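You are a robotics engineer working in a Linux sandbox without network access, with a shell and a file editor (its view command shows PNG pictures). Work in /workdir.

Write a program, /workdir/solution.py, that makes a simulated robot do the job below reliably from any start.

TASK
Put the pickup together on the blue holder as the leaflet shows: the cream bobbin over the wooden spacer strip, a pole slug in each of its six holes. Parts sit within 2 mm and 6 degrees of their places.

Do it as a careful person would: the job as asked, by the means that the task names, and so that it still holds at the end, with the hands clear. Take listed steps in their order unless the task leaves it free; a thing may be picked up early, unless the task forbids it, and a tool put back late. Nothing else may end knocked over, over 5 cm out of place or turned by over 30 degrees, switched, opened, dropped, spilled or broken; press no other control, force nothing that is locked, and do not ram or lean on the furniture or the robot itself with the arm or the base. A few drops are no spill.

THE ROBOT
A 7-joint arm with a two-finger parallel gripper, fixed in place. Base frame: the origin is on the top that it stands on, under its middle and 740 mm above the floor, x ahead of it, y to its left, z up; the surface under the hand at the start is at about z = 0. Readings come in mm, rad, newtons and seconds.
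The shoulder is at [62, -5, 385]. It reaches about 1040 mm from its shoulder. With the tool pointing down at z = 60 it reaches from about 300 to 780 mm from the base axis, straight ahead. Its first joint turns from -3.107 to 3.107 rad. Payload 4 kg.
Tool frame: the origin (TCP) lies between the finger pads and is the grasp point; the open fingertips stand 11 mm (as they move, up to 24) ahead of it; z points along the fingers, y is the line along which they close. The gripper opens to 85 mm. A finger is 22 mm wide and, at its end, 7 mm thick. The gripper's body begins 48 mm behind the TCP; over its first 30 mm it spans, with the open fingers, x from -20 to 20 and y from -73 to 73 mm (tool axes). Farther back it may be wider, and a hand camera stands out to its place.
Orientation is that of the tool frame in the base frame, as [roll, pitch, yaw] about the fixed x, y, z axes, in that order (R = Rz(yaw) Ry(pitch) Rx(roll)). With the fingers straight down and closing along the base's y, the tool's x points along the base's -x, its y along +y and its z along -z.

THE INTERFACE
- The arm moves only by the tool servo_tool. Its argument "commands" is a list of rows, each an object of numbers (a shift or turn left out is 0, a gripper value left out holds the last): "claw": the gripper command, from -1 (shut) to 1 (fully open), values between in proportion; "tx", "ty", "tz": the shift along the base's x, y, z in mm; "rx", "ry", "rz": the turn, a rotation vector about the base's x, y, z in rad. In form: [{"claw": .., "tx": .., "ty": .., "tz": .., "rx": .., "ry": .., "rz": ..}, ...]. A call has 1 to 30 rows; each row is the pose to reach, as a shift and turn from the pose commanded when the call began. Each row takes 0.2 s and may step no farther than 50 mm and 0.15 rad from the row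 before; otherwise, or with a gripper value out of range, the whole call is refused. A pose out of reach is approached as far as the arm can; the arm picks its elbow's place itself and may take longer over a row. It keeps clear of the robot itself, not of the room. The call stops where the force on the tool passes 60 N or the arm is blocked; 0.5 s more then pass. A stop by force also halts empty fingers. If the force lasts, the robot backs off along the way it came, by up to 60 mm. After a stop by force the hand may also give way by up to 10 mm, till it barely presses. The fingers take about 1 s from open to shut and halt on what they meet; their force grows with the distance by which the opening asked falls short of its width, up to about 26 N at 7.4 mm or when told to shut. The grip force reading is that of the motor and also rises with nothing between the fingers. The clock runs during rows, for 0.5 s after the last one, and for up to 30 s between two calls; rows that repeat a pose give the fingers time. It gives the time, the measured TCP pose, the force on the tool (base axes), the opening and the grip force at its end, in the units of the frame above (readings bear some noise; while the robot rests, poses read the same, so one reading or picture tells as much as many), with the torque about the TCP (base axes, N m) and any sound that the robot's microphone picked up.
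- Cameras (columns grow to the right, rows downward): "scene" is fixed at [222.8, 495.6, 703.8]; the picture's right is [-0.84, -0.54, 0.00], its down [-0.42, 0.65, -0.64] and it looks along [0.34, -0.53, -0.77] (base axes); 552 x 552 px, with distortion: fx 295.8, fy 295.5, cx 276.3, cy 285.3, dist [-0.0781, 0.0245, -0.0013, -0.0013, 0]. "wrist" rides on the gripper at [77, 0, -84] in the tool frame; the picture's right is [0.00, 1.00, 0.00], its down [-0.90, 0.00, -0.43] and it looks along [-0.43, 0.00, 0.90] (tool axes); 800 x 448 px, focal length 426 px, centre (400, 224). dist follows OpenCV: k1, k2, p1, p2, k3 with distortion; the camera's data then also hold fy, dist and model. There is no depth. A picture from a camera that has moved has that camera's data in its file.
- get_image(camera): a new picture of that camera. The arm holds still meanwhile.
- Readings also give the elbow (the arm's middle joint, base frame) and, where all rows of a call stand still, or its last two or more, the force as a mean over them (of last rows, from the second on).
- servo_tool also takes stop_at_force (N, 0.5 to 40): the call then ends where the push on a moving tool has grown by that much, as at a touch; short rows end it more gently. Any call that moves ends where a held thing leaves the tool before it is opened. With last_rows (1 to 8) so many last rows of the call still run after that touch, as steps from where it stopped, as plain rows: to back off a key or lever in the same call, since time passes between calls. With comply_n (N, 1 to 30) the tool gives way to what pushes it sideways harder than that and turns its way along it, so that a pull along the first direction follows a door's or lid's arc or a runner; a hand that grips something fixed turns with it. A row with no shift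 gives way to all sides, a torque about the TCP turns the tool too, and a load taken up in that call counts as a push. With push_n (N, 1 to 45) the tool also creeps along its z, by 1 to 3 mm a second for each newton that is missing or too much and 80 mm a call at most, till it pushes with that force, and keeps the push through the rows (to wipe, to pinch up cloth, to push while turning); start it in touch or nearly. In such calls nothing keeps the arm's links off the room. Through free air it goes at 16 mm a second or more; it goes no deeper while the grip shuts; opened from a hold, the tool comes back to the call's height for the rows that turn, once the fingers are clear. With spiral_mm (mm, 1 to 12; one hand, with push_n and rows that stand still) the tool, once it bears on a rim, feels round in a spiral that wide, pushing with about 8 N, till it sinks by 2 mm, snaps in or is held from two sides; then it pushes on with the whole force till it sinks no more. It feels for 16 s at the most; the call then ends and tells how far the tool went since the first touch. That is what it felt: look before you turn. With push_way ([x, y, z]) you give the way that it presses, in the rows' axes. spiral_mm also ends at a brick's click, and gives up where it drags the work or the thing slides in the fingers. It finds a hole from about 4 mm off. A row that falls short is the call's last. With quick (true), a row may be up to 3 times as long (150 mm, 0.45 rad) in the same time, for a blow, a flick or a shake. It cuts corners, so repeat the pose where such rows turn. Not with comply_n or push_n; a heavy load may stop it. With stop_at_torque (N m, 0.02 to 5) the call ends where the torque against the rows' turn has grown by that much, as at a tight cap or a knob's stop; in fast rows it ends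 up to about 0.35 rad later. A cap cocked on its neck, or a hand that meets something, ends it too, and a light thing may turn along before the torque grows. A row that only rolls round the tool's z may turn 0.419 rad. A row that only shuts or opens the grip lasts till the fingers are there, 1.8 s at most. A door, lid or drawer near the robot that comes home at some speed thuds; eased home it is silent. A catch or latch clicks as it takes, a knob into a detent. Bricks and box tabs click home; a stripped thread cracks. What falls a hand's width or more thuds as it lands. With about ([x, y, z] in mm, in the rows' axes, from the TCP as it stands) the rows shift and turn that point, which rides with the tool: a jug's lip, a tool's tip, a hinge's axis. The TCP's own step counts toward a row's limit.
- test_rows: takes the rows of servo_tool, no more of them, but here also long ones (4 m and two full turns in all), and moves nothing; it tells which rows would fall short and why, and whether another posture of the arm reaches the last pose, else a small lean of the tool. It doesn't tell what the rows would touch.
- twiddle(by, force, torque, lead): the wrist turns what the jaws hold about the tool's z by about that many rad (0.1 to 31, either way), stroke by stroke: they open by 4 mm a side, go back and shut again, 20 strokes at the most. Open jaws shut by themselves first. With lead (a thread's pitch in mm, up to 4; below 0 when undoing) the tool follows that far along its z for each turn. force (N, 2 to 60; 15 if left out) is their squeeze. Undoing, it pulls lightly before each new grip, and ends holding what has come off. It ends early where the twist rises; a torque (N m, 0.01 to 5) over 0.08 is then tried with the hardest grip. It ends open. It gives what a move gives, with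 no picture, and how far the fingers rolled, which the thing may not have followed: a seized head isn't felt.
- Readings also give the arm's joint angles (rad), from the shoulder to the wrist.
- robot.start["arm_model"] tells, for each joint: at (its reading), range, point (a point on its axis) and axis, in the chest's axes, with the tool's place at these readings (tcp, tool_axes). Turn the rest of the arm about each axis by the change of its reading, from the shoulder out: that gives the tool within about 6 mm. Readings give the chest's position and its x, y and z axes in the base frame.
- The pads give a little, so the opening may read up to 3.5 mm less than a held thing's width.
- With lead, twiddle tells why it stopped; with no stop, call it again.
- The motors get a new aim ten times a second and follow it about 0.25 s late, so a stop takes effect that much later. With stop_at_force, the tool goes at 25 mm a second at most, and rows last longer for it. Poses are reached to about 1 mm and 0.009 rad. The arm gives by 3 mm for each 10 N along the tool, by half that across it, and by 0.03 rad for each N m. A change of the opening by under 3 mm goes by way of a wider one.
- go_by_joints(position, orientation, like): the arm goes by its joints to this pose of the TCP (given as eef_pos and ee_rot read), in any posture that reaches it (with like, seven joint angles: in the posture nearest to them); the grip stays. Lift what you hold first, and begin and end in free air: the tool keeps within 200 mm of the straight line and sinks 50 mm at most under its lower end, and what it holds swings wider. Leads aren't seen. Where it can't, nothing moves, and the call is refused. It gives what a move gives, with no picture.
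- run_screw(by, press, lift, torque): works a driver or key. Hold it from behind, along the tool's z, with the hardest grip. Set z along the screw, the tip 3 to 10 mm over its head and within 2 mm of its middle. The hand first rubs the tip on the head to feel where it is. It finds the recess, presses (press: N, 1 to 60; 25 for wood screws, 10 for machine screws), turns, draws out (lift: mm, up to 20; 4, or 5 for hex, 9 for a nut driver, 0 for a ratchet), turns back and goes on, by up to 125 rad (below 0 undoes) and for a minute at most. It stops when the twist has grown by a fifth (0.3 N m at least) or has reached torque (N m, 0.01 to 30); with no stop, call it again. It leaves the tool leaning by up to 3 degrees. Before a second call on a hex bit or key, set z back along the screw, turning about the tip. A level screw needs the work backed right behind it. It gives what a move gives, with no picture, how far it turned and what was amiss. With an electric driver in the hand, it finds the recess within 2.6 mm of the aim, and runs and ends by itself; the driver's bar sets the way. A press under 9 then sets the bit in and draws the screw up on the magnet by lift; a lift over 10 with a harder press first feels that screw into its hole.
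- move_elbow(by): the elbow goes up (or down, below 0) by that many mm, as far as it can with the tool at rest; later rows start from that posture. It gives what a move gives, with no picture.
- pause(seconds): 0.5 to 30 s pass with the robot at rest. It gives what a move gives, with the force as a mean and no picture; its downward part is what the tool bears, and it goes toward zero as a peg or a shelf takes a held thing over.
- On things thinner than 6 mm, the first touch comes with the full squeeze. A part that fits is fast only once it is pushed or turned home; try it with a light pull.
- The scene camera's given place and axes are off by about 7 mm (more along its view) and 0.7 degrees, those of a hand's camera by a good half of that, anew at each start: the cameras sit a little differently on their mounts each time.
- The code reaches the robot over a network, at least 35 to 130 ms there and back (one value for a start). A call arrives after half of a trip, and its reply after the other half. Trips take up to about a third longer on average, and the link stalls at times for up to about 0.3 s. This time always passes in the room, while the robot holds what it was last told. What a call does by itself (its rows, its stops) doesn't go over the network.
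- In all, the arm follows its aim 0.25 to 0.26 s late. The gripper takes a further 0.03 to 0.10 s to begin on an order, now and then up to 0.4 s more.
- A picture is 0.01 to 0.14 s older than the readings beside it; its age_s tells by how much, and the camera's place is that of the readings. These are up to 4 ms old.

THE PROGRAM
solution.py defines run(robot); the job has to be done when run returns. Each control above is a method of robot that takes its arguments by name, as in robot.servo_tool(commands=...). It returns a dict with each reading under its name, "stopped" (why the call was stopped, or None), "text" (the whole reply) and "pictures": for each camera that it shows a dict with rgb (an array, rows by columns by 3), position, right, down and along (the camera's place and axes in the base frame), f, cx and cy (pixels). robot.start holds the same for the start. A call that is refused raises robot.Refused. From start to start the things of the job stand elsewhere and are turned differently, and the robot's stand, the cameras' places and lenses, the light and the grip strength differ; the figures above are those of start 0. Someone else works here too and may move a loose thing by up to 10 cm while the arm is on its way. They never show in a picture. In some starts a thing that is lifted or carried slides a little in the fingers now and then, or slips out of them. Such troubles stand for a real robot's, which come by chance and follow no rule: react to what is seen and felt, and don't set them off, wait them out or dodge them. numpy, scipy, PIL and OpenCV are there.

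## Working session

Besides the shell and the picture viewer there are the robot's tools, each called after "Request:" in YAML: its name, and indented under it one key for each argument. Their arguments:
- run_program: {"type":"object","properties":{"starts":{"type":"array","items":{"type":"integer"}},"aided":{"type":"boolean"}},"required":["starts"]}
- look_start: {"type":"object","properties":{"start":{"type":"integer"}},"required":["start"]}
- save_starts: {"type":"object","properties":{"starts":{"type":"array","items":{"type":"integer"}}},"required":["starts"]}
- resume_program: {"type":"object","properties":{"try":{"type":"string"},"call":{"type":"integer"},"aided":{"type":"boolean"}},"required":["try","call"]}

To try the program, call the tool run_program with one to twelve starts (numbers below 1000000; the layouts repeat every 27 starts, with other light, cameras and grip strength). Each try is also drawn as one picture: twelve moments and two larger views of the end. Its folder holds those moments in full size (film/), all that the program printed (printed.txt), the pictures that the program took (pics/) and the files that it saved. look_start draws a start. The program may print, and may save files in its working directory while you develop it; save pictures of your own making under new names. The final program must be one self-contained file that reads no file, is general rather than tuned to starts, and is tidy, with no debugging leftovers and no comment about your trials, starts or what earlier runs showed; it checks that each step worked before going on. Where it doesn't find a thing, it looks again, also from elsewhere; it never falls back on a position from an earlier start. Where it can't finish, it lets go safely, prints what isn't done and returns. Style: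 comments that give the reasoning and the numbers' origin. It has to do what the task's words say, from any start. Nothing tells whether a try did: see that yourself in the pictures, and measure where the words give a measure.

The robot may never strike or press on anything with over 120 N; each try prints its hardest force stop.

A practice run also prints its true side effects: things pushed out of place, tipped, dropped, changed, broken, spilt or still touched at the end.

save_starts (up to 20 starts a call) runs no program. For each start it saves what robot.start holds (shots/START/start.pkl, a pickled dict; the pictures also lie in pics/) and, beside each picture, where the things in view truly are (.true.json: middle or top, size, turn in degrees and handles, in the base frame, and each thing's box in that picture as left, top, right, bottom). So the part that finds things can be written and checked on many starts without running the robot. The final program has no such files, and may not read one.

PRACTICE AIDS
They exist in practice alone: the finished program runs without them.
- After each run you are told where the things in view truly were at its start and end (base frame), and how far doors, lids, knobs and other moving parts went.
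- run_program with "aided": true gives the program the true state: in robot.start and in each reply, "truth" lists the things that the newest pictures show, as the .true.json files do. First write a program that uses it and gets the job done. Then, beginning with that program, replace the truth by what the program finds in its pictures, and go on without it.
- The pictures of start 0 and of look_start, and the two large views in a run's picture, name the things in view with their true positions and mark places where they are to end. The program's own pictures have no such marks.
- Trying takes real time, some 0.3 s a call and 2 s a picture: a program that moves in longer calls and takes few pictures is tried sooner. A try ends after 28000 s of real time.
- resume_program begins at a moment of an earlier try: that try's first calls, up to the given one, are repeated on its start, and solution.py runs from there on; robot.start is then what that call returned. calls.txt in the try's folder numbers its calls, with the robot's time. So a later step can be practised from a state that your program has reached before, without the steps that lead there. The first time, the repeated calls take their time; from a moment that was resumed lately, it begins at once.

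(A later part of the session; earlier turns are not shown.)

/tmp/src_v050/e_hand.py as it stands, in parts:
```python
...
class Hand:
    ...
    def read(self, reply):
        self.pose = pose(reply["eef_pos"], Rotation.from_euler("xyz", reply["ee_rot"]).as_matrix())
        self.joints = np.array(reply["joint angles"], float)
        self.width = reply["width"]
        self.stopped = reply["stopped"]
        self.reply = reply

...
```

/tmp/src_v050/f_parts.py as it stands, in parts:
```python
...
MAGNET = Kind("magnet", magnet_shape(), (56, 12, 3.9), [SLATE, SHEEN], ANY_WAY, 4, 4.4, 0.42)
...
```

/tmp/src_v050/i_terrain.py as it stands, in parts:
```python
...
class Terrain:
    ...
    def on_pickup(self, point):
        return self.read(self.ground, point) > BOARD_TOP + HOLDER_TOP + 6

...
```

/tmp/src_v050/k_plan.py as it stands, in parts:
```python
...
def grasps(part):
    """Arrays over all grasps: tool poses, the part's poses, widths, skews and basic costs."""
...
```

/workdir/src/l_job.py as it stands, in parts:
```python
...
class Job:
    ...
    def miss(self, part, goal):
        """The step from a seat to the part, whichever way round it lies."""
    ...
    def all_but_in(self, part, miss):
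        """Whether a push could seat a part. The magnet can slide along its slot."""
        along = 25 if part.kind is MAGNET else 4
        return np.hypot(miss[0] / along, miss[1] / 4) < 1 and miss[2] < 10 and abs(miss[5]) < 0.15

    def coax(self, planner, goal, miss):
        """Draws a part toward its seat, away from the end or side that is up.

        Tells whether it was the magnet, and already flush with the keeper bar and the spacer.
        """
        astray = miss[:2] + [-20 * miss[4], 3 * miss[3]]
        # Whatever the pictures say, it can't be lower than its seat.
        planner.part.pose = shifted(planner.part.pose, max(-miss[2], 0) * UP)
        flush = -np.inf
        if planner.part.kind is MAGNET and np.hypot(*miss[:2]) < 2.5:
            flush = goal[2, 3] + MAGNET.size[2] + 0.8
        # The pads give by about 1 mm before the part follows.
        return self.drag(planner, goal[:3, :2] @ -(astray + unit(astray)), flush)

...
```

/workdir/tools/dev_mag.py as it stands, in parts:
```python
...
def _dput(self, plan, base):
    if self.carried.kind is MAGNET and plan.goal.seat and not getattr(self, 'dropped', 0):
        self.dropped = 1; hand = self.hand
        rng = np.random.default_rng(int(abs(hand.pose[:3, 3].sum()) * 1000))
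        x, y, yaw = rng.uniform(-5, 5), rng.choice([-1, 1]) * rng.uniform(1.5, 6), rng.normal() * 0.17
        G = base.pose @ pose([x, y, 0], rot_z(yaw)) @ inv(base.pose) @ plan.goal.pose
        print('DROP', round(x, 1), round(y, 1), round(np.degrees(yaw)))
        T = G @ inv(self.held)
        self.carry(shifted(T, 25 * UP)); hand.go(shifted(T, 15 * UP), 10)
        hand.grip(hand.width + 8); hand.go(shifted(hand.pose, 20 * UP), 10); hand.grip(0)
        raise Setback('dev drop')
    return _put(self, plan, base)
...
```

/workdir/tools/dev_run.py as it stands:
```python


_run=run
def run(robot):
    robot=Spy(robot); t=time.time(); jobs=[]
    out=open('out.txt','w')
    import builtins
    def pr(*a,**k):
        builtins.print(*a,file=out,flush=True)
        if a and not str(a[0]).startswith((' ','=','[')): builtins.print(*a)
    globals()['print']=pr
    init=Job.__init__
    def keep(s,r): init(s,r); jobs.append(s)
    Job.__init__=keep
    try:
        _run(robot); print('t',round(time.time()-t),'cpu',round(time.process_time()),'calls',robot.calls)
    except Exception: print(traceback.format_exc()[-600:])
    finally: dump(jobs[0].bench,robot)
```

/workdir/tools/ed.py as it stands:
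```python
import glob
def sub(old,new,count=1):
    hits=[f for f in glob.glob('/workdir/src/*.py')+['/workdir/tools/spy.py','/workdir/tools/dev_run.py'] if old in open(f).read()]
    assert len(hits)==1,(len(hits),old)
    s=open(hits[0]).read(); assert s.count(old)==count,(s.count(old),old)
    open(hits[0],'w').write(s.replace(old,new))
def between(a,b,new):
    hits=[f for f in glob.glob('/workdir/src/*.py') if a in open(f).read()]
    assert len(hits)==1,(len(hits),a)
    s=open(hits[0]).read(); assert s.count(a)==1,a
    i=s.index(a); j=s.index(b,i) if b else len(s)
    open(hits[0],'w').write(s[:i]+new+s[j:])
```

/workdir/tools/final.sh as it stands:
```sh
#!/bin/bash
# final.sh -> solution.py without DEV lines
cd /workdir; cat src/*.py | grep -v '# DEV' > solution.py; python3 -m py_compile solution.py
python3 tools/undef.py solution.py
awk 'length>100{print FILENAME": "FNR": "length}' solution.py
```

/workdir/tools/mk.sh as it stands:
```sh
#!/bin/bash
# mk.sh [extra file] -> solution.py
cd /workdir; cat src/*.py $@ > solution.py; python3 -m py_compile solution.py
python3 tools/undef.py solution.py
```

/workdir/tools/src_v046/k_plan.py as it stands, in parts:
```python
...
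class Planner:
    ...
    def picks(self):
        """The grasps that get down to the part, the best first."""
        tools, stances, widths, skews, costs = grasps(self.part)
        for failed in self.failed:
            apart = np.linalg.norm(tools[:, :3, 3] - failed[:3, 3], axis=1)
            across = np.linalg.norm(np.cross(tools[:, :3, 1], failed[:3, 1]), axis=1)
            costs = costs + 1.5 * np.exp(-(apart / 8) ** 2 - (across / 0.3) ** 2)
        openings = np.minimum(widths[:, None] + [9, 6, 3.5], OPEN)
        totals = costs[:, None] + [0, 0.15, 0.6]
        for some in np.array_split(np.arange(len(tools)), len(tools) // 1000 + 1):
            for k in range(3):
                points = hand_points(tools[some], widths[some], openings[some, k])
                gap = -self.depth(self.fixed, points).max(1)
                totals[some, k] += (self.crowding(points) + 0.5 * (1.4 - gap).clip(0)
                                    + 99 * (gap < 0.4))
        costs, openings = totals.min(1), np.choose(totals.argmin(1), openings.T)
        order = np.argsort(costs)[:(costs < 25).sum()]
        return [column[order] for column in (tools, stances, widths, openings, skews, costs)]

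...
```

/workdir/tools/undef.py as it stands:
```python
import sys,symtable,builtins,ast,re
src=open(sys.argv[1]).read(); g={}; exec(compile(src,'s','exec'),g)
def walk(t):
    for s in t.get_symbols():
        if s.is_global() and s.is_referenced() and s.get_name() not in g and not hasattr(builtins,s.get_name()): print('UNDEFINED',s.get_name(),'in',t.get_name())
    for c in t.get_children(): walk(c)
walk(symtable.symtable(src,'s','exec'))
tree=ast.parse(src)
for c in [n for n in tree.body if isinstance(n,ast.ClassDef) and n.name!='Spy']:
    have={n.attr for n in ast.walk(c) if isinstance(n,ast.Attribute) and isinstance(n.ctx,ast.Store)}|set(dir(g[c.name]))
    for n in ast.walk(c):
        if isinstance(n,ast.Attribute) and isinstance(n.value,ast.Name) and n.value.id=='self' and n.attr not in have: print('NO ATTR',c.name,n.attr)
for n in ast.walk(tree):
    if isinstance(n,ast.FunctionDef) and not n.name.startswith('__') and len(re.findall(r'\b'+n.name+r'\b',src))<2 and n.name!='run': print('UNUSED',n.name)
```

```bash
cd /workdir; grep -n "def on_pickup" -A6 src/*.py; cat > /tmp/e.py <<'E'
exec(open('/workdir/tools/ed.py').read())
sub('''        tools, stances, widths, skews, costs = grasps(self.part)
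''','''        tools, stances, widths, skews, costs = grasps(self.part)
        # A finger that shuts on the magnet's end can catch on the pickup and shove the holder.
        if self.part.kind is MAGNET and self.terrain.on_pickup(self.part.middle):
            costs = costs + 99 * (widths > 20)
''')
between('''        """Whether a push could seat a part. The magnet can slide along its slot."""''','''    def coax(''','''        """Whether a push could seat a part.

        The magnet can slide along its slot, and down into it if it leans on one of its sides.
        """
        along = 25 if part.kind is MAGNET else 4
        across, askew = (8, 0.3) if part.kind is MAGNET and part.tilt > 0.15 else (4, 0.15)
        return (np.hypot(miss[0] / along, miss[1] / across) < 1 and miss[2] < 10
                and abs(miss[5]) < askew)

''')
E
python3 /tmp/e.py; sed -i 's/x, y, yaw = rng.uniform(-5, 5), rng.choice(\[-1, 1\]) \* rng.uniform(1.5, 6), rng.normal() \* 0.17/x, y, yaw = rng.uniform(-4, 4), rng.choice([-1, 1]) * rng.uniform(3.5, 5), rng.choice([-1, 1]) * rng.uniform(0.08, 0.16)/' tools/dev_mag.py; grep -n "x, y, yaw" tools/dev_mag.py; tools/mk.sh tools/spy.py tools/dev_mag.py tools/dev_run.py | grep -v "in top"; for s in 2 3 8 10 11 12; do echo "#### $s"; sed -n '/DROP/,$p' runs/051_start$s/out.txt | grep "DROP\|miss\|drag\|felt\|plan" | cut -c1-110 | head -40; done
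```

```text
src/i_terrain.py:82:    def on_pickup(self, point):
src/i_terrain.py-83-        return self.read(self.ground, point) > BOARD_TOP + HOLDER_TOP + 6
src/i_terrain.py-84-
src/i_terrain.py-85-    def outline(self, points, grow=0.0):
src/i_terrain.py-86-        """The cells under the convex hull of points."""
src/i_terrain.py-87-        mask = np.zeros(self.SIZE, np.uint8)
src/i_terrain.py-88-        hull = cv2.convexHull(np.round(16 * self.cells(points)).astype(np.int32))
8:        x, y, yaw = rng.uniform(-4, 4), rng.choice([-1, 1]) * rng.uniform(3.5, 5), rng.choice([-1, 1]) * rng.uniform(0.08, 0.16)
#### 2
DROP -4.0 -5.5 -12
  miss [-2.13 -1.76  3.43] [-3.1 -1.4 -5.1]
  drag [-2.3 -2.7  0. ] True
  felt inf over ground 6.9
  miss [-0.15 -0.51  1.  ] [-0.   0.  -2.7]
  drag [-0.4 -1.5  0. ] True
  felt 2.31 over ground 7.0
  miss [-0.6   0.02 -0.86] [14.6  1.6 -0.3]
  drag [-2.   1.3  0. ] True
  felt -1.19 over ground 3.5
#### 3
DROP 3.4 4.6 7
  miss [-0.85  1.23  3.34] [-3.7 -1.8  1.2]
  drag [-0.4  2.  -0. ] True
  felt -1.50 over ground 3.2
#### 8
DROP 3.8 -3.5 -1
  miss [-0.24 -1.12  3.9 ] [-0.   0.   0.2]
  drag [-0.4 -2.1  0. ] True
  felt 2.86 over ground 7.6
  miss [-0.03  0.17  2.  ] [0.  0.  0.1]
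  drag [-0.2  1.2  0. ] True
  felt -1.21 over ground 3.5
#### 10
DROP -2.3 2.0 5
  miss [-3.51  0.46  1.78] [-2.6  3.4  0.1]
  drag [-5.7  0.4 -0. ] True
  felt inf over ground 5.5
  miss [1.04 1.   0.21] [ 0.  -0.   0.1]
  drag [1.8 1.7 0. ] True
  felt -1.30 over ground 3.4
#### 11
DROP -1.4 5.1 2
  miss [0.81 2.25 2.41] [15.2  2.  -2. ]
  drag [ 0.2  4.  -0. ] True
  felt -1.36 over ground 3.3
#### 12
DROP 2.4 5.8 0
  miss [-0.32  3.17  4.28] [16.4  3.4 -1.3]
  drag [-1.8  5.  -0. ] True
  felt inf over ground 6.9
  miss [0.11 0.32 0.24] [-0.   0.   0.1]
  drag [ 0.4  1.3 -0. ] True
  felt -1.19 over ground 3.5
```

Request:
run_program:
  starts: [6,13,14,15,17,19,20,24]
  aided: true

```text
start 6: the program ran to its end; ended at 361 s after 258 calls; force stops 0; side effects: none; picture: runs/052_start6/film.png
truly, at the start (base frame, mm): pickup baseplate middle [636.0, 464.0, 20.0], turned -19.0 degrees; bar magnet middle [660.0, 342.0, 11.0], turned 84.0 degrees; spacer strip middle [610.0, 331.0, 19.0], turned -180.0 degrees; black bobbin middle [198.0, 425.0, 6.0], turned -80.0 degrees; cream bobbin middle [541.0, 249.0, 6.0], turned -23.0 degrees; pole slug middle [549.0, 455.0, 16.0], turned 64.0 degrees; pole slug middle [521.0, 480.0, 16.0], turned 53.0 degrees; pole slug middle [512.0, 443.0, 16.0], turned 128.0 degrees; pole slug middle [400.0, 346.0, 16.0], turned -130.0 degrees; pole slug middle [504.0, 296.0, 7.0], turned 26.0 degrees; pole slug middle [317.0, 338.0, 16.0], turned -101.0 degrees; green mailer left front ear middle [217.0, 256.0, 2.0], turned to -0.0 degrees (shut 90.0, open 0.0); green mailer front wall middle [100.0, 257.0, 2.0], turned to 0.0 degrees (shut 90.0, open 0.0); green mailer right front ear middle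 [-17.0, 256.0, 2.0], turned to -0.0 degrees (shut 90.0, open 0.0); green mailer left outer wall middle [229.0, 175.0, 2.0], turned to -0.0 degrees (shut 90.0, open 0.0); green mailer middle [100.0, 175.0, 2.0], turned 180.0 degrees
truly, at the end (base frame, mm): pickup baseplate middle [471.0, 396.0, 36.0], turned -180.0 degrees; bar magnet middle [470.0, 396.0, 37.0], turned 0.0 degrees; spacer strip middle [471.0, 386.0, 37.0], turned -180.0 degrees; black bobbin middle [198.0, 425.0, 6.0], turned -80.0 degrees; cream bobbin middle [541.0, 249.0, 6.0], turned -23.0 degrees; pole slug middle [549.0, 455.0, 16.0], turned 64.0 degrees; pole slug middle [512.0, 443.0, 16.0], turned 128.0 degrees; pole slug middle [400.0, 346.0, 16.0], turned -130.0 degrees; pole slug middle [504.0, 296.0, 7.0], turned 26.0 degrees; pickup holder middle [470.0, 395.0, 20.0], turned -180.0 degrees; pickup parts board middle [470.0, 395.0, 9.0], turned -180.0 degrees; knob box middle [405.0, 250.0, 11.0], turned 176.0 degrees; tailpiece middle [520.0, 190.0, 7.0], turned 177.0 degrees; string box middle [405.0, 172.0, 9.0], turned -177.0 degrees; saddle bridge middle [583.0, 190.0, 7.0], turned -177.0 degrees; green mailer left inner wall middle [296.0, 175.0, 2.0], turned to -0.0 degrees (shut 90.0, open 0.0)
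truly, parts that move: green mailer left front ear turns from 90 (shut) to 0 (open) degrees: -0 at the start, -0 to -0 on the way, -0 at the end; green mailer front wall turns from 90 (shut) to 0 (open) degrees: 0 at the start, 0 to 0 on the way, 0 at the end; green mailer right front ear turns from 90 (shut) to 0 (open) degrees: -0 at the start, -0 to -0 on the way, -0 at the end; green mailer left outer wall turns from 90 (shut) to 0 (open) degrees: -0 at the start, -0 to -0 on the way, -0 at the end; green mailer left inner wall turns from 90 (shut) to 0 (open) degrees: -0 at the start, -0 to -0 on the way, -0 at the end; green mailer left wall top turns from 90 (shut) to 0 (open) degrees: -0 at the start, -0 to -0 on the way, -0 at the end; green mailer left back ear turns from 90 (shut) to 0 (open) degrees: 0 at the start, 0 to 0 on the way, 0 at the end; green mailer back wall turns from 90 (shut) to 0 (open) degrees: -0 at the start, -0 to -0 on the way, -0 at the end
magnet: it isn't under the fingers
DROP 1.4 4.7 -9
magnet: dev drop
SEATED T:[-0.4  0.1  0.4] tilt 0
Not in place: black bobbin, cream bobbin, pole slug, pole slug, pole slug, pole slug, pole slug, pole slug.
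t 504 cpu 69 calls 258

start 13: the program ran to its end; ended at 258 s after 175 calls; force stops 0; side effects: none; picture: runs/052_start13/film.png
truly, at the start (base frame, mm): pickup baseplate middle [609.0, 480.0, 16.0], turned 72.0 degrees; bar magnet middle [550.0, 233.0, 2.0], turned -102.0 degrees; spacer strip middle [610.0, 331.0, 19.0], turned 180.0 degrees; black bobbin middle [409.0, 488.0, 14.0], turned -106.0 degrees; cream bobbin middle [583.0, 401.0, 15.0], turned 4.0 degrees; pole slug middle [330.0, 384.0, 16.0], turned -160.0 degrees; pole slug middle [456.0, 473.0, 16.0], turned 75.0 degrees; pole slug middle [645.0, 280.0, 7.0], turned -120.0 degrees; pole slug middle [336.0, 508.0, 7.0], turned -92.0 degrees; pole slug middle [362.0, 316.0, 16.0], turned 125.0 degrees; knob box middle [405.0, 250.0, 11.0], turned 176.0 degrees; green mailer left inner wall middle [296.0, 175.0, 2.0], turned to -0.0 degrees (shut 90.0, open 0.0); string box middle [405.0, 172.0, 9.0], turned -177.0 degrees; green mailer left front ear middle [217.0, 256.0, 2.0], turned to -0.0 degrees (shut 90.0, open 0.0); green mailer left wall top middle [263.0, 175.0, 2.0], turned to -0.0 degrees (shut 90.0, open 0.0); green mailer left outer wall middle [229.0, 175.0, 2.0], turned to -0.0 degrees (shut 90.0, open 0.0)
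truly, at the end (base frame, mm): pickup baseplate middle [470.0, 395.0, 36.0], turned -180.0 degrees; bar magnet middle [470.0, 395.0, 37.0], turned 179.0 degrees; spacer strip middle [471.0, 385.0, 37.0], turned 180.0 degrees; black bobbin middle [409.0, 488.0, 14.0], turned -106.0 degrees; cream bobbin middle [583.0, 401.0, 15.0], turned 4.0 degrees; pole slug middle [456.0, 473.0, 16.0], turned 75.0 degrees; pickup holder middle [470.0, 395.0, 20.0], turned -180.0 degrees; pickup parts board middle [470.0, 395.0, 9.0], turned 180.0 degrees; knob box middle [405.0, 250.0, 11.0], turned 176.0 degrees; tailpiece middle [520.0, 190.0, 7.0], turned 177.0 degrees; string box middle [405.0, 172.0, 9.0], turned -177.0 degrees; saddle bridge middle [583.0, 190.0, 7.0], turned -177.0 degrees; green mailer left inner wall middle [296.0, 175.0, 2.0], turned to -0.0 degrees (shut 90.0, open 0.0); green mailer left front ear middle [217.0, 256.0, 2.0], turned to -0.0 degrees (shut 90.0, open 0.0); green mailer left wall top middle [263.0, 175.0, 2.0], turned to -0.0 degrees (shut 90.0, open 0.0); pick tin middle [405.0, 96.0, 9.0], turned 178.0 degrees
truly, parts that move: green mailer left inner wall turns from 90 (shut) to 0 (open) degrees: -0 at the start, -0 to -0 on the way, -0 at the end; green mailer left front ear turns from 90 (shut) to 0 (open) degrees: -0 at the start, -0 to -0 on the way, -0 at the end; green mailer left wall top turns from 90 (shut) to 0 (open) degrees: -0 at the start, -0 to -0 on the way, -0 at the end; green mailer left outer wall turns from 90 (shut) to 0 (open) degrees: -0 at the start, -0 to -0 on the way, -0 at the end; green mailer left back ear turns from 90 (shut) to 0 (open) degrees: 0 at the start, 0 to 0 on the way, 0 at the end; green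 mailer front wall turns from 90 (shut) to 0 (open) degrees: 0 at the start, 0 to 0 on the way, 0 at the end; green mailer back wall turns from 90 (shut) to 0 (open) degrees: -0 at the start, -0 to -0 on the way, -0 at the end; green mailer right front ear turns from 90 (shut) to 0 (open) degrees: -0 at the start, -0 to -0 on the way, -0 at the end
DROP -0.9 -4.9 5
magnet: dev drop
SEATED T:[-0.3  0.8  0.3] tilt 0
Not in place: black bobbin, cream bobbin, pole slug, pole slug, pole slug, pole slug, pole slug, pole slug.
t 364 cpu 45 calls 175

start 14: the program ran to its end; ended at 251 s after 174 calls; force stops 0; side effects: none; picture: runs/052_start14/film.png
truly, at the start (base frame, mm): pickup baseplate middle [736.0, -186.0, 17.0], turned -42.0 degrees; bar magnet middle [574.0, -211.0, 2.0], turned -84.0 degrees; spacer strip middle [665.0, -197.0, 19.0], turned 135.0 degrees; black bobbin middle [373.0, 125.0, 6.0], turned 129.0 degrees; cream bobbin middle [400.0, -39.0, 6.0], turned 119.0 degrees; pole slug middle [451.0, 170.0, 7.0], turned -145.0 degrees; pole slug middle [445.0, -30.0, 7.0], turned 151.0 degrees; pole slug middle [464.0, 187.0, 7.0], turned 140.0 degrees; pole slug middle [658.0, 13.0, 16.0], turned -5.0 degrees; pickup holder middle [612.0, -53.0, 20.0], turned 135.0 degrees; pickup parts board middle [612.0, -53.0, 9.0], turned 135.0 degrees; green mailer left front ear middle [334.0, 27.0, 2.0], turned to -0.0 degrees (shut 90.0, open 0.0); knob box middle [463.0, -109.0, 11.0], turned 131.0 degrees; green mailer front wall middle [252.0, 111.0, 2.0], turned to 0.0 degrees (shut 90.0, open 0.0); green mailer left inner wall middle [333.0, -85.0, 2.0], turned to -0.0 degrees (shut 90.0, open 0.0); green mailer left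 wall top middle [310.0, -62.0, 2.0], turned to -0.0 degrees (shut 90.0, open 0.0)
truly, at the end (base frame, mm): pickup baseplate middle [611.0, -52.0, 36.0], turned 135.0 degrees; bar magnet middle [611.0, -52.0, 37.0], turned -45.0 degrees; spacer strip middle [604.0, -59.0, 37.0], turned -45.0 degrees; black bobbin middle [373.0, 125.0, 6.0], turned 129.0 degrees; cream bobbin middle [400.0, -39.0, 6.0], turned 119.0 degrees; pole slug middle [658.0, 13.0, 16.0], turned -5.0 degrees; pickup holder middle [611.0, -53.0, 20.0], turned 135.0 degrees; pickup parts board middle [612.0, -53.0, 9.0], turned 135.0 degrees; knob box middle [463.0, -109.0, 11.0], turned 131.0 degrees; tailpiece middle [502.0, -233.0, 7.0], turned 132.0 degrees; string box middle [408.0, -165.0, 9.0], turned 138.0 degrees; saddle bridge middle [547.0, -278.0, 7.0], turned 138.0 degrees; green mailer left inner wall middle [333.0, -85.0, 2.0], turned to -0.0 degrees (shut 90.0, open 0.0); green mailer left front ear middle [334.0, 27.0, 2.0], turned to -0.0 degrees (shut 90.0, open 0.0); green mailer left wall top middle [310.0, -62.0, 2.0], turned to -0.0 degrees (shut 90.0, open 0.0); pick tin middle [354.0, -218.0, 9.0], turned 133.0 degrees
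truly, parts that move: green mailer left front ear turns from 90 (shut) to 0 (open) degrees: -0 at the start, -0 to -0 on the way, -0 at the end; green mailer front wall turns from 90 (shut) to 0 (open) degrees: 0 at the start, 0 to 0 on the way, 0 at the end; green mailer left inner wall turns from 90 (shut) to 0 (open) degrees: -0 at the start, -0 to -0 on the way, -0 at the end; green mailer left wall top turns from 90 (shut) to 0 (open) degrees: -0 at the start, -0 to -0 on the way, -0 at the end; green mailer left outer wall turns from 90 (shut) to 0 (open) degrees: -0 at the start, -0 to -0 on the way, -0 at the end; green mailer left back ear turns from 90 (shut) to 0 (open) degrees: 0 at the start, 0 to 0 on the way, 0 at the end; green mailer back wall turns from 90 (shut) to 0 (open) degrees: -0 at the start, -0 to -0 on the way, -0 at the end; green mailer right front ear turns from 90 (shut) to 0 (open) degrees: -0 at the start, -0 to -0 on the way, -0 at the end
DROP -2.2 4.1 -9
magnet: dev drop
SEATED T:[0.1 0.5 0.4] tilt 0
Not in place: black bobbin, cream bobbin, pole slug, pole slug, pole slug, pole slug, pole slug, pole slug.
t 378 cpu 52 calls 174

start 15: the program ran to its end; ended at 304 s after 208 calls; force stops 0; side effects: none; picture: runs/052_start15/film.png
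truly, at the start (base frame, mm): pickup baseplate middle [593.0, 418.0, 20.0], turned -126.0 degrees; bar magnet middle [519.0, 490.0, 6.0], turned -2.0 degrees; spacer strip middle [610.0, 331.0, 19.0], turned 180.0 degrees; black bobbin middle [309.0, 313.0, 15.0], turned -160.0 degrees; cream bobbin middle [506.0, 300.0, 14.0], turned -35.0 degrees; pole slug middle [189.0, 409.0, 7.0], turned 120.0 degrees; pole slug middle [272.0, 430.0, 16.0], turned 95.0 degrees; pole slug middle [416.0, 292.0, 7.0], turned -163.0 degrees; pole slug middle [243.0, 519.0, 7.0], turned 43.0 degrees; green mailer right front ear middle [-17.0, 256.0, 2.0], turned to -0.0 degrees (shut 90.0, open 0.0); green mailer front wall middle [100.0, 257.0, 2.0], turned to 0.0 degrees (shut 90.0, open 0.0); green mailer left front ear middle [217.0, 256.0, 2.0], turned to -0.0 degrees (shut 90.0, open 0.0); green mailer right outer wall middle [-29.0, 175.0, 2.0], turned to -0.0 degrees (shut 90.0, open 0.0); green mailer middle [100.0, 175.0, 2.0], turned 180.0 degrees; green mailer right wall top middle [-63.0, 175.0, 2.0], turned to -0.0 degrees (shut 90.0, open 0.0); green mailer right inner wall middle [-96.0, 175.0, 2.0], turned to -0.0 degrees (shut 90.0, open 0.0)
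truly, at the end (base frame, mm): pickup baseplate middle [470.0, 395.0, 36.0], turned -180.0 degrees; bar magnet middle [470.0, 394.0, 37.0], turned 0.0 degrees; spacer strip middle [470.0, 384.0, 37.0], turned -180.0 degrees; black bobbin middle [309.0, 313.0, 15.0], turned -160.0 degrees; cream bobbin middle [506.0, 300.0, 14.0], turned -35.0 degrees; pole slug middle [416.0, 292.0, 7.0], turned -163.0 degrees; pickup holder middle [470.0, 395.0, 20.0], turned 180.0 degrees; pickup parts board middle [470.0, 395.0, 9.0], turned 180.0 degrees; knob box middle [405.0, 250.0, 11.0], turned 176.0 degrees; tailpiece middle [520.0, 190.0, 7.0], turned 177.0 degrees; string box middle [405.0, 172.0, 9.0], turned -177.0 degrees; saddle bridge middle [583.0, 190.0, 7.0], turned -177.0 degrees; green mailer left inner wall middle [296.0, 175.0, 2.0], turned to -0.0 degrees (shut 90.0, open 0.0); green mailer left front ear middle [217.0, 256.0, 2.0], turned to -0.0 degrees (shut 90.0, open 0.0); green mailer left wall top middle [263.0, 175.0, 2.0], turned to -0.0 degrees (shut 90.0, open 0.0); pick tin middle [405.0, 96.0, 9.0], turned 178.0 degrees
truly, parts that move: green mailer right front ear turns from 90 (shut) to 0 (open) degrees: -0 at the start, -0 to -0 on the way, -0 at the end; green mailer front wall turns from 90 (shut) to 0 (open) degrees: 0 at the start, 0 to 0 on the way, 0 at the end; green mailer left front ear turns from 90 (shut) to 0 (open) degrees: -0 at the start, -0 to -0 on the way, -0 at the end; green mailer right outer wall turns from 90 (shut) to 0 (open) degrees: -0 at the start, -0 to -0 on the way, -0 at the end; green mailer right wall top turns from 90 (shut) to 0 (open) degrees: -0 at the start, -0 to -0 on the way, -0 at the end; green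 mailer right inner wall turns from 90 (shut) to 0 (open) degrees: -0 at the start, -0 to -0 on the way, -0 at the end; green mailer left inner wall turns from 90 (shut) to 0 (open) degrees: -0 at the start, -0 to -0 on the way, -0 at the end; green mailer left wall top turns from 90 (shut) to 0 (open) degrees: -0 at the start, -0 to -0 on the way, -0 at the end
DROP 0.3 3.9 -9
magnet: dev drop
SEATED T:[0.4 0.1 0.3] tilt 0
Not in place: black bobbin, cream bobbin, pole slug, pole slug, pole slug, pole slug, pole slug, pole slug.
t 414 cpu 50 calls 208

start 17: the program ran to its end; ended at 260 s after 183 calls; force stops 0; side effects: none; picture: runs/052_start17/film.png
truly, at the start (base frame, mm): pickup baseplate middle [618.0, -202.0, 11.0], turned 132.0 degrees; bar magnet middle [745.0, -52.0, 10.0], turned -171.0 degrees; spacer strip middle [665.0, -197.0, 19.0], turned 135.0 degrees; black bobbin middle [530.0, -85.0, 15.0], turned 142.0 degrees; cream bobbin middle [395.0, 38.0, 11.0], turned 48.0 degrees; pole slug middle [672.0, 34.0, 7.0], turned 33.0 degrees; pole slug middle [480.0, -181.0, 7.0], turned -112.0 degrees; pole slug middle [543.0, -161.0, 7.0], turned 104.0 degrees; pole slug middle [590.0, 115.0, 7.0], turned -72.0 degrees; pole slug middle [560.0, 143.0, 7.0], turned 102.0 degrees; pickup holder middle [612.0, -53.0, 20.0], turned 135.0 degrees; pickup parts board middle [612.0, -53.0, 9.0], turned 135.0 degrees; green mailer left front ear middle [334.0, 27.0, 2.0], turned to -0.0 degrees (shut 90.0, open 0.0); knob box middle [463.0, -109.0, 11.0], turned 131.0 degrees; green mailer front wall middle [252.0, 111.0, 2.0], turned to 0.0 degrees (shut 90.0, open 0.0); green mailer left inner wall middle [333.0, -85.0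, 2.0], turned to -0.0 degrees (shut 90.0, open 0.0)
truly, at the end (base frame, mm): pickup baseplate middle [612.0, -53.0, 36.0], turned 135.0 degrees; bar magnet middle [612.0, -53.0, 37.0], turned 135.0 degrees; spacer strip middle [605.0, -60.0, 37.0], turned 135.0 degrees; black bobbin middle [530.0, -85.0, 15.0], turned 142.0 degrees; cream bobbin middle [395.0, 38.0, 11.0], turned 48.0 degrees; pole slug middle [672.0, 34.0, 7.0], turned 33.0 degrees; pole slug middle [590.0, 115.0, 7.0], turned -72.0 degrees; pickup holder middle [612.0, -53.0, 20.0], turned 135.0 degrees; pickup parts board middle [612.0, -53.0, 9.0], turned 135.0 degrees; knob box middle [463.0, -109.0, 11.0], turned 131.0 degrees; tailpiece middle [502.0, -233.0, 7.0], turned 132.0 degrees; string box middle [408.0, -165.0, 9.0], turned 138.0 degrees; saddle bridge middle [547.0, -278.0, 7.0], turned 138.0 degrees; green mailer left inner wall middle [333.0, -85.0, 2.0], turned to -0.0 degrees (shut 90.0, open 0.0); green mailer left front ear middle [334.0, 27.0, 2.0], turned to -0.0 degrees (shut 90.0, open 0.0); green mailer left wall top middle [310.0, -62.0, 2.0], turned to -0.0 degrees (shut 90.0, open 0.0)
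truly, parts that move: green mailer left front ear turns from 90 (shut) to 0 (open) degrees: -0 at the start, -0 to -0 on the way, -0 at the end; green mailer front wall turns from 90 (shut) to 0 (open) degrees: 0 at the start, 0 to 0 on the way, 0 at the end; green mailer left inner wall turns from 90 (shut) to 0 (open) degrees: -0 at the start, -0 to -0 on the way, -0 at the end; green mailer left wall top turns from 90 (shut) to 0 (open) degrees: -0 at the start, -0 to -0 on the way, -0 at the end; green mailer left outer wall turns from 90 (shut) to 0 (open) degrees: -0 at the start, -0 to -0 on the way, -0 at the end; green mailer left back ear turns from 90 (shut) to 0 (open) degrees: 0 at the start, 0 to 0 on the way, 0 at the end; green mailer back wall turns from 90 (shut) to 0 (open) degrees: -0 at the start, -0 to -0 on the way, -0 at the end; green mailer right front ear turns from 90 (shut) to 0 (open) degrees: -0 at the start, -0 to -0 on the way, -0 at the end
DROP 0.6 5.0 -9
magnet: dev drop
SEATED T:[-0.2  0.1  0.2] tilt 0
Not in place: black bobbin, cream bobbin, pole slug, pole slug, pole slug, pole slug, pole slug, pole slug.
t 391 cpu 50 calls 183

start 19: the program ran to its end; ended at 374 s after 238 calls; force stops 0; side effects: none; picture: runs/052_start19/film.png
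truly, at the start (base frame, mm): pickup baseplate middle [625.0, 413.0, 20.0], turned -35.0 degrees; bar magnet middle [671.0, 302.0, 10.0], turned 109.0 degrees; spacer strip middle [610.0, 331.0, 19.0], turned -180.0 degrees; black bobbin middle [290.0, 268.0, 6.0], turned 166.0 degrees; cream bobbin middle [493.0, 211.0, 9.0], turned 77.0 degrees; pole slug middle [662.0, 475.0, 16.0], turned -82.0 degrees; pole slug middle [534.0, 521.0, 7.0], turned -21.0 degrees; pole slug middle [462.0, 220.0, 7.0], turned 125.0 degrees; knob box middle [405.0, 250.0, 11.0], turned 176.0 degrees; tailpiece middle [509.0, 156.0, 7.0], turned 161.0 degrees; string box middle [405.0, 172.0, 9.0], turned -177.0 degrees; saddle bridge middle [583.0, 190.0, 7.0], turned -177.0 degrees; pickup holder middle [470.0, 395.0, 20.0], turned -180.0 degrees; pickup parts board middle [470.0, 395.0, 9.0], turned -180.0 degrees; thumbwheel middle [510.0, 60.0, 25.0], turned 180.0 degrees; pick tin middle [405.0, 96.0, 9.0], turned 178.0 degrees
truly, at the end (base frame, mm): pickup baseplate middle [469.0, 395.0, 36.0], turned -180.0 degrees; bar magnet middle [469.0, 394.0, 37.0], turned -179.0 degrees; spacer strip middle [469.0, 384.0, 37.0], turned 0.0 degrees; black bobbin middle [290.0, 268.0, 6.0], turned 166.0 degrees; cream bobbin middle [493.0, 211.0, 9.0], turned 77.0 degrees; pole slug middle [534.0, 521.0, 7.0], turned -21.0 degrees; pole slug middle [462.0, 220.0, 7.0], turned 125.0 degrees; pickup holder middle [470.0, 395.0, 20.0], turned 180.0 degrees; pickup parts board middle [470.0, 395.0, 9.0], turned 180.0 degrees; knob box middle [405.0, 250.0, 11.0], turned 176.0 degrees; string box middle [405.0, 172.0, 9.0], turned -177.0 degrees; saddle bridge middle [583.0, 190.0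, 7.0], turned -177.0 degrees; tailpiece middle [509.0, 156.0, 7.0], turned 161.0 degrees; green mailer left inner wall middle [296.0, 175.0, 2.0], turned to -0.0 degrees (shut 90.0, open 0.0); green mailer left front ear middle [217.0, 256.0, 2.0], turned to -0.0 degrees (shut 90.0, open 0.0); green mailer left wall top middle [263.0, 175.0, 2.0], turned to -0.0 degrees (shut 90.0, open 0.0)
truly, parts that move: green mailer left front ear turns from 90 (shut) to 0 (open) degrees: -0 at the start, -0 to -0 on the way, -0 at the end; green mailer left inner wall turns from 90 (shut) to 0 (open) degrees: -0 at the start, -0 to -0 on the way, -0 at the end; green mailer left wall top turns from 90 (shut) to 0 (open) degrees: -0 at the start, -0 to -0 on the way, -0 at the end; green mailer left outer wall turns from 90 (shut) to 0 (open) degrees: -0 at the start, -0 to -0 on the way, -0 at the end; green mailer left back ear turns from 90 (shut) to 0 (open) degrees: 0 at the start, 0 to 0 on the way, 0 at the end; green mailer front wall turns from 90 (shut) to 0 (open) degrees: 0 at the start, 0 to 0 on the way, 0 at the end; green mailer back wall turns from 90 (shut) to 0 (open) degrees: -0 at the start, -0 to -0 on the way, -0 at the end; green mailer right front ear turns from 90 (shut) to 0 (open) degrees: -0 at the start, -0 to -0 on the way, -0 at the end
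DROP 2.3 -4.1 5
magnet: dev drop
magnet: the fingers feel nothing there
SEATED T:[ 0.1 -0.4  0.4] tilt 0
Not in place: black bobbin, cream bobbin, pole slug, pole slug, pole slug, pole slug, pole slug, pole slug.
t 483 cpu 62 calls 238

start 20: the program ran to its end; ended at 323 s after 205 calls; force stops 0; side effects: none; picture: runs/052_start20/film.png
truly, at the start (base frame, mm): pickup baseplate middle [649.0, 482.0, 16.0], turned -42.0 degrees; bar magnet middle [648.0, 287.0, 2.0], turned 17.0 degrees; spacer strip middle [610.0, 331.0, 19.0], turned 180.0 degrees; black bobbin middle [184.0, 447.0, 6.0], turned 59.0 degrees; cream bobbin middle [518.0, 269.0, 6.0], turned 42.0 degrees; pole slug middle [231.0, 483.0, 7.0], turned 68.0 degrees; pole slug middle [428.0, 470.0, 16.0], turned 42.0 degrees; pole slug middle [379.0, 316.0, 16.0], turned 112.0 degrees; pole slug middle [341.0, 249.0, 7.0], turned 34.0 degrees; green mailer front wall middle [100.0, 257.0, 2.0], turned to 0.0 degrees (shut 90.0, open 0.0); green mailer right front ear middle [-17.0, 256.0, 2.0], turned to -0.0 degrees (shut 90.0, open 0.0); green mailer left front ear middle [217.0, 256.0, 2.0], turned to -0.0 degrees (shut 90.0, open 0.0); green mailer middle [100.0, 175.0, 2.0], turned 180.0 degrees; green mailer right outer wall middle [-29.0, 175.0, 2.0], turned to -0.0 degrees (shut 90.0, open 0.0)
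truly, at the end (base frame, mm): pickup baseplate middle [471.0, 395.0, 36.0], turned 180.0 degrees; bar magnet middle [470.0, 394.0, 37.0], turned 0.0 degrees; spacer strip middle [470.0, 385.0, 37.0], turned 0.0 degrees; black bobbin middle [184.0, 447.0, 6.0], turned 59.0 degrees; cream bobbin middle [518.0, 269.0, 6.0], turned 42.0 degrees; pole slug middle [428.0, 470.0, 16.0], turned 42.0 degrees; pole slug middle [570.0, 431.0, 16.0], turned 34.0 degrees; pickup holder middle [470.0, 395.0, 20.0], turned 180.0 degrees; pickup parts board middle [470.0, 395.0, 9.0], turned 180.0 degrees; knob box middle [405.0, 250.0, 11.0], turned 176.0 degrees; tailpiece middle [508.0, 177.0, 7.0], turned 160.0 degrees; string box middle [405.0, 172.0, 9.0], turned -177.0 degrees; saddle bridge middle [583.0, 190.0, 7.0], turned -177.0 degrees; green mailer left inner wall middle [296.0, 175.0, 2.0], turned to -0.0 degrees (shut 90.0, open 0.0); green mailer left front ear middle [217.0, 256.0, 2.0], turned to -0.0 degrees (shut 90.0, open 0.0); green mailer left wall top middle [263.0, 175.0, 2.0], turned to -0.0 degrees (shut 90.0, open 0.0)
truly, parts that move: green mailer front wall turns from 90 (shut) to 0 (open) degrees: 0 at the start, 0 to 0 on the way, 0 at the end; green mailer right front ear turns from 90 (shut) to 0 (open) degrees: -0 at the start, -0 to -0 on the way, -0 at the end; green mailer left front ear turns from 90 (shut) to 0 (open) degrees: -0 at the start, -0 to -0 on the way, -0 at the end; green mailer right outer wall turns from 90 (shut) to 0 (open) degrees: -0 at the start, -0 to -0 on the way, -0 at the end; green mailer left inner wall turns from 90 (shut) to 0 (open) degrees: -0 at the start, -0 to -0 on the way, -0 at the end; green mailer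 left wall top turns from 90 (shut) to 0 (open) degrees: -0 at the start, -0 to -0 on the way, -0 at the end; green mailer left outer wall turns from 90 (shut) to 0 (open) degrees: -0 at the start, -0 to -0 on the way, -0 at the end; green mailer left back ear turns from 90 (shut) to 0 (open) degrees: 0 at the start, 0 to 0 on the way, 0 at the end
DROP -2.8 -4.6 5
magnet: dev drop
SEATED T:[ 0.1 -0.7  0.2] tilt 0
Not in place: black bobbin, cream bobbin, pole slug, pole slug, pole slug, pole slug, pole slug, pole slug.
t 435 cpu 61 calls 205

start 24: the program ran to its end; ended at 264 s after 187 calls; force stops 0; side effects: none; picture: runs/052_start24/film.png
truly, at the start (base frame, mm): pickup baseplate middle [570.0, 235.0, 16.0], turned 140.0 degrees; bar magnet middle [621.0, 398.0, 11.0], turned -84.0 degrees; spacer strip middle [660.0, 331.0, 19.0], turned -180.0 degrees; black bobbin middle [546.0, 472.0, 15.0], turned 156.0 degrees; cream bobbin middle [350.0, 267.0, 6.0], turned 31.0 degrees; pole slug middle [413.0, 510.0, 7.0], turned 101.0 degrees; pole slug middle [251.0, 440.0, 7.0], turned 83.0 degrees; pole slug middle [405.0, 353.0, 16.0], turned -148.0 degrees; green mailer right front ear middle [33.0, 256.0, 2.0], turned to -0.0 degrees (shut 90.0, open 0.0); green mailer front wall middle [150.0, 257.0, 2.0], turned to 0.0 degrees (shut 90.0, open 0.0); green mailer right outer wall middle [21.0, 175.0, 2.0], turned to -0.0 degrees (shut 90.0, open 0.0); green mailer left front ear middle [267.0, 256.0, 2.0], turned to -0.0 degrees (shut 90.0, open 0.0); green mailer right wall top middle [-13.0, 175.0, 2.0], turned to -0.0 degrees (shut 90.0, open 0.0); green mailer middle [150.0, 175.0, 2.0], turned 180.0 degrees; green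 mailer right inner wall middle [-46.0, 175.0, 2.0], turned to -0.0 degrees (shut 90.0, open 0.0); green mailer left outer wall middle [279.0, 175.0, 2.0], turned to -0.0 degrees (shut 90.0, open 0.0)
truly, at the end (base frame, mm): pickup baseplate middle [520.0, 396.0, 36.0], turned -180.0 degrees; bar magnet middle [520.0, 396.0, 37.0], turned -179.0 degrees; spacer strip middle [521.0, 386.0, 37.0], turned 0.0 degrees; black bobbin middle [546.0, 472.0, 15.0], turned 156.0 degrees; cream bobbin middle [350.0, 267.0, 6.0], turned 31.0 degrees; pole slug middle [472.0, 496.0, 7.0], turned 44.0 degrees; pole slug middle [570.0, 519.0, 7.0], turned -149.0 degrees; pickup holder middle [520.0, 395.0, 20.0], turned -180.0 degrees; pickup parts board middle [520.0, 395.0, 9.0], turned -180.0 degrees; knob box middle [455.0, 250.0, 11.0], turned 176.0 degrees; tailpiece middle [570.0, 190.0, 7.0], turned 177.0 degrees; string box middle [455.0, 172.0, 9.0], turned -177.0 degrees; saddle bridge middle [633.0, 190.0, 7.0], turned -177.0 degrees; green mailer left inner wall middle [346.0, 175.0, 2.0], turned to -0.0 degrees (shut 90.0, open 0.0); green mailer left front ear middle [267.0, 256.0, 2.0], turned to -0.0 degrees (shut 90.0, open 0.0); green mailer left wall top middle [313.0, 175.0, 2.0], turned to -0.0 degrees (shut 90.0, open 0.0)
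truly, parts that move: green mailer right front ear turns from 90 (shut) to 0 (open) degrees: -0 at the start, -0 to -0 on the way, -0 at the end; green mailer front wall turns from 90 (shut) to 0 (open) degrees: 0 at the start, 0 to 0 on the way, 0 at the end; green mailer right outer wall turns from 90 (shut) to 0 (open) degrees: -0 at the start, -0 to -0 on the way, -0 at the end; green mailer left front ear turns from 90 (shut) to 0 (open) degrees: -0 at the start, -0 to -0 on the way, -0 at the end; green mailer right wall top turns from 90 (shut) to 0 (open) degrees: -0 at the start, -0 to -0 on the way, -0 at the end; green mailer right inner wall turns from 90 (shut) to 0 (open) degrees: -0 at the start, -0 to -0 on the way, -0 at the end; green mailer left outer wall turns from 90 (shut) to 0 (open) degrees: -0 at the start, -0 to -0 on the way, -0 at the end; green mailer left inner wall turns from 90 (shut) to 0 (open) degrees: -0 at the start, -0 to -0 on the way, -0 at the end
DROP 2.3 3.7 -9
magnet: dev drop
SEATED T:[0.  0.5 0.3] tilt 0
Not in place: black bobbin, cream bobbin, pole slug, pole slug, pole slug, pole slug, pole slug, pole slug.
t 388 cpu 47 calls 187
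```

```bash
cd /workdir; for s in 6 19; do echo "#### $s"; sed -n '/DROP/,$p' runs/052_start$s/out.txt | grep "DROP\|miss\|drag\|felt\|plan\|magnet:" | cut -c1-110 | head -30; done; tools/final.sh 2>&1 | grep -v "in top"; md5sum solution.py; cp solution.py /tmp/final_v053.py; cp solution.py tools/final_v053.py; rm -rf tools/src_v053; cp -r src tools/src_v053; grep -n -i "DEV\|truth\|pickle\|open(\|trial\|earlier run\|start [0-9]\|practice" solution.py; grep -n "print(" solution.py; grep -n "^import\|^from" solution.py
```

```text
#### 6
DROP 1.4 4.7 -9
magnet: dev drop
  miss [ 1.21 -0.18 -4.13] [  8.2 -12.5   1.2]
  drag [ 6.6  0.3 -0. ] True
  felt 2.63 over ground 7.3
  miss [-2.12  3.65  3.14] [20.   1.5 -7.8]
  drag [-3.1  5.6 -0. ] True
  felt inf over ground 7.5
  miss [0.7  0.46 2.33] [10.1  1.3 -1.1]
  drag [ 0.5  2.  -0. ] True
  felt 2.13 over ground 6.8
  miss [ 0.68  0.38 -0.21] [ 5.6  1.4 -0.2]
  miss [ 0.68  0.38 -0.21] [ 5.6  1.4 -0.2]
  drag [ 0.5  1.6 -0. ] True
  felt -1.17 over ground 3.5
  miss [0.32 0.07 1.04] [-0.   0.   0.5]
  drag [ 1.3  0.3 -0. ] True
  felt -1.12 over ground 3.6
#### 19
DROP 2.3 -4.1 5
magnet: dev drop
  miss [-1.88 -1.4   5.02] [16.2  0.2  8.3]
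  drag [-2.9 -0.8  0. ] True
  felt 12.78 over ground 17.5
magnet: the fingers feel nothing there
  miss [-2.22 -2.16  3.9 ] [-0.  -0.   5.2]
  drag [-2.9 -2.9  0. ] True
  felt inf over ground 7.2
  miss [-1.23 -1.95  3.9 ] [-0.  -0.   5.7]
  drag [-1.8 -2.8  0. ] True
  felt 2.68 over ground 7.4
  miss [-1.08 -2.39  2.54] [-20.8   2.2   6.3]
  miss [-1.08 -2.39  2.54] [-20.8   2.2   6.3]
  drag [-2.3 -4.4  0. ] True
  felt inf over ground 7.6
  miss [0.53 0.37 1.23] [-0.  -0.   0.5]
  drag [ 1.4  1.  -0. ] True
  felt -1.24 over ground 3.5
a55c6bde316c593bdc0243a48bed3fa1  solution.py
2404:                print(f"{kind.name}: {setback}")
2548:        print(f"Stopped: {trouble}.")
2552:    print("Not in place: " + ", ".join(names) + "." if names else "The pickup is put together.")
15:from contextlib import suppress
16:from copy import copy
17:from functools import cached_property
19:import cv2
20:import numpy as np
21:from scipy import ndimage
22:from scipy.spatial.transform import Rotation
```

Request:
run_program:
  starts: [1051,1057,1058,1059,1060,1061,1062,1063,1064,1065,1066]
  aided: false

```text
start 1051: the simulator could not run this start; take another

start 1057: the simulator could not run this start; take another

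start 1058: the simulator could not run this start; take another

start 1059: the simulator could not run this start; take another

start 1060: the simulator could not run this start; take another

start 1061: the simulator could not run this start; take another

start 1062: the simulator could not run this start; take another

start 1063: the simulator could not run this start; take another

start 1064: the simulator could not run this start; take another

start 1065: the simulator could not run this start; take another

start 1066: the simulator could not run this start; take another
```

```bash
cd /workdir; df -h /workdir /tmp | cat; df -i /workdir | cat; du -sh runs shots pics 2>/dev/null; free -m; ls runs | tail -14; ps aux --sort=-%cpu | head -5 | cut -c1-160; md5sum solution.py; python3 -c "import solution; print('imports ok')"
```

```text
Filesystem      Size  Used Avail Use% Mounted on
/dev/vda        252G   20G   62G  24% /
/dev/vda        252G   20G   62G  24% /
Filesystem       Inodes IUsed    IFree IUse% Mounted on
/dev/vda       16777216 95578 16681638    1% /
18G	runs
354M	shots
2.9M	pics
               total        used        free      shared  buff/cache   available
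Mem:            3984         381        3602          13         248        3602
Swap:              0           0           0
052_start20
052_start24
052_start6
053_start1051
053_start1057
053_start1058
053_start1059
053_start1060
053_start1061
053_start1062
053_start1063
053_start1064
053_start1065
053_start1066
USER       PID %CPU %MEM    VSZ   RSS TTY      STAT START   TIME COMMAND
root        51  1.4  0.0      0     0 ?        S    Dec22  13:42 [kswapd0]
root         1  0.5  0.3  69852 15316 ?        S<Ll Dec22   5:24 /process_api --firecracker-init --addr 0.0.0.0:2024 --max-ws-buffer-size 32768 --block-local-co
root     15362  0.2  0.0      0     0 ?        I    04:03   0:00 [kdamond.0]
a55c6bde316c593bdc0243a48bed3fa1  solution.py
imports ok
```

```bash
cd /workdir; ls -la --time-style=full-iso runs/053_start1051 runs/053_start1057 runs/053_start1066; for d in runs/053_*; do echo $d $(ls $d/pics 2>/dev/null | wc -l) $(tail -1 $d/calls.txt 2>/dev/null); done; cat runs/053_start1051/printed.txt 2>/dev/null | tail
```

```text
runs/053_start1051:
total 148
drwxr-xr-x   4 agent agent   4096 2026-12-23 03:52:51.390308819 +0000 .
drwxr-xr-x 225 agent agent  12288 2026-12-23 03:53:19.238309837 +0000 ..
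drwxr-xr-x   2 agent agent   4096 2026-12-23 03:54:28.950312385 +0000 .link
drwxr-xr-x   2 agent agent   4096 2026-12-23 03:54:28.932600539 +0000 pics
-rw-r--r--   1 agent agent      0 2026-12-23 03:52:51.376699574 +0000 printed.txt
-rw-r--r--   1 agent agent 125412 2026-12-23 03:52:50.826424317 +0000 solution.py

runs/053_start1057:
total 148
drwxr-xr-x   4 agent agent   4096 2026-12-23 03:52:32.442308126 +0000 .
drwxr-xr-x 225 agent agent  12288 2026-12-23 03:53:19.238309837 +0000 ..
drwxr-xr-x   2 agent agent   4096 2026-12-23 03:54:09.946767451 +0000 .link
drwxr-xr-x   2 agent agent   4096 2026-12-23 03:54:09.945740861 +0000 pics
-rw-r--r--   1 agent agent      0 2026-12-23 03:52:32.425132094 +0000 printed.txt
-rw-r--r--   1 agent agent 125412 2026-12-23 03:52:31.878620006 +0000 solution.py

runs/053_start1066:
total 148
drwxr-xr-x   4 agent agent   4096 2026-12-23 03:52:50.846308799 +0000 .
drwxr-xr-x 225 agent agent  12288 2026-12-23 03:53:19.238309837 +0000 ..
drwxr-xr-x   2 agent agent   4096 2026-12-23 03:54:24.158567484 +0000 .link
drwxr-xr-x   2 agent agent   4096 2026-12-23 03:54:24.155426864 +0000 pics
-rw-r--r--   1 agent agent      0 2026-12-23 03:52:50.832763957 +0000 printed.txt
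-rw-r--r--   1 agent agent 125412 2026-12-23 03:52:50.304680048 +0000 solution.py
runs/053_start1051 58
runs/053_start1057 58
runs/053_start1058 58
runs/053_start1059 58
runs/053_start1060 58
runs/053_start1061 58
runs/053_start1062 58
runs/053_start1063 58
runs/053_start1064 58
runs/053_start1065 58
runs/053_start1066 58
```

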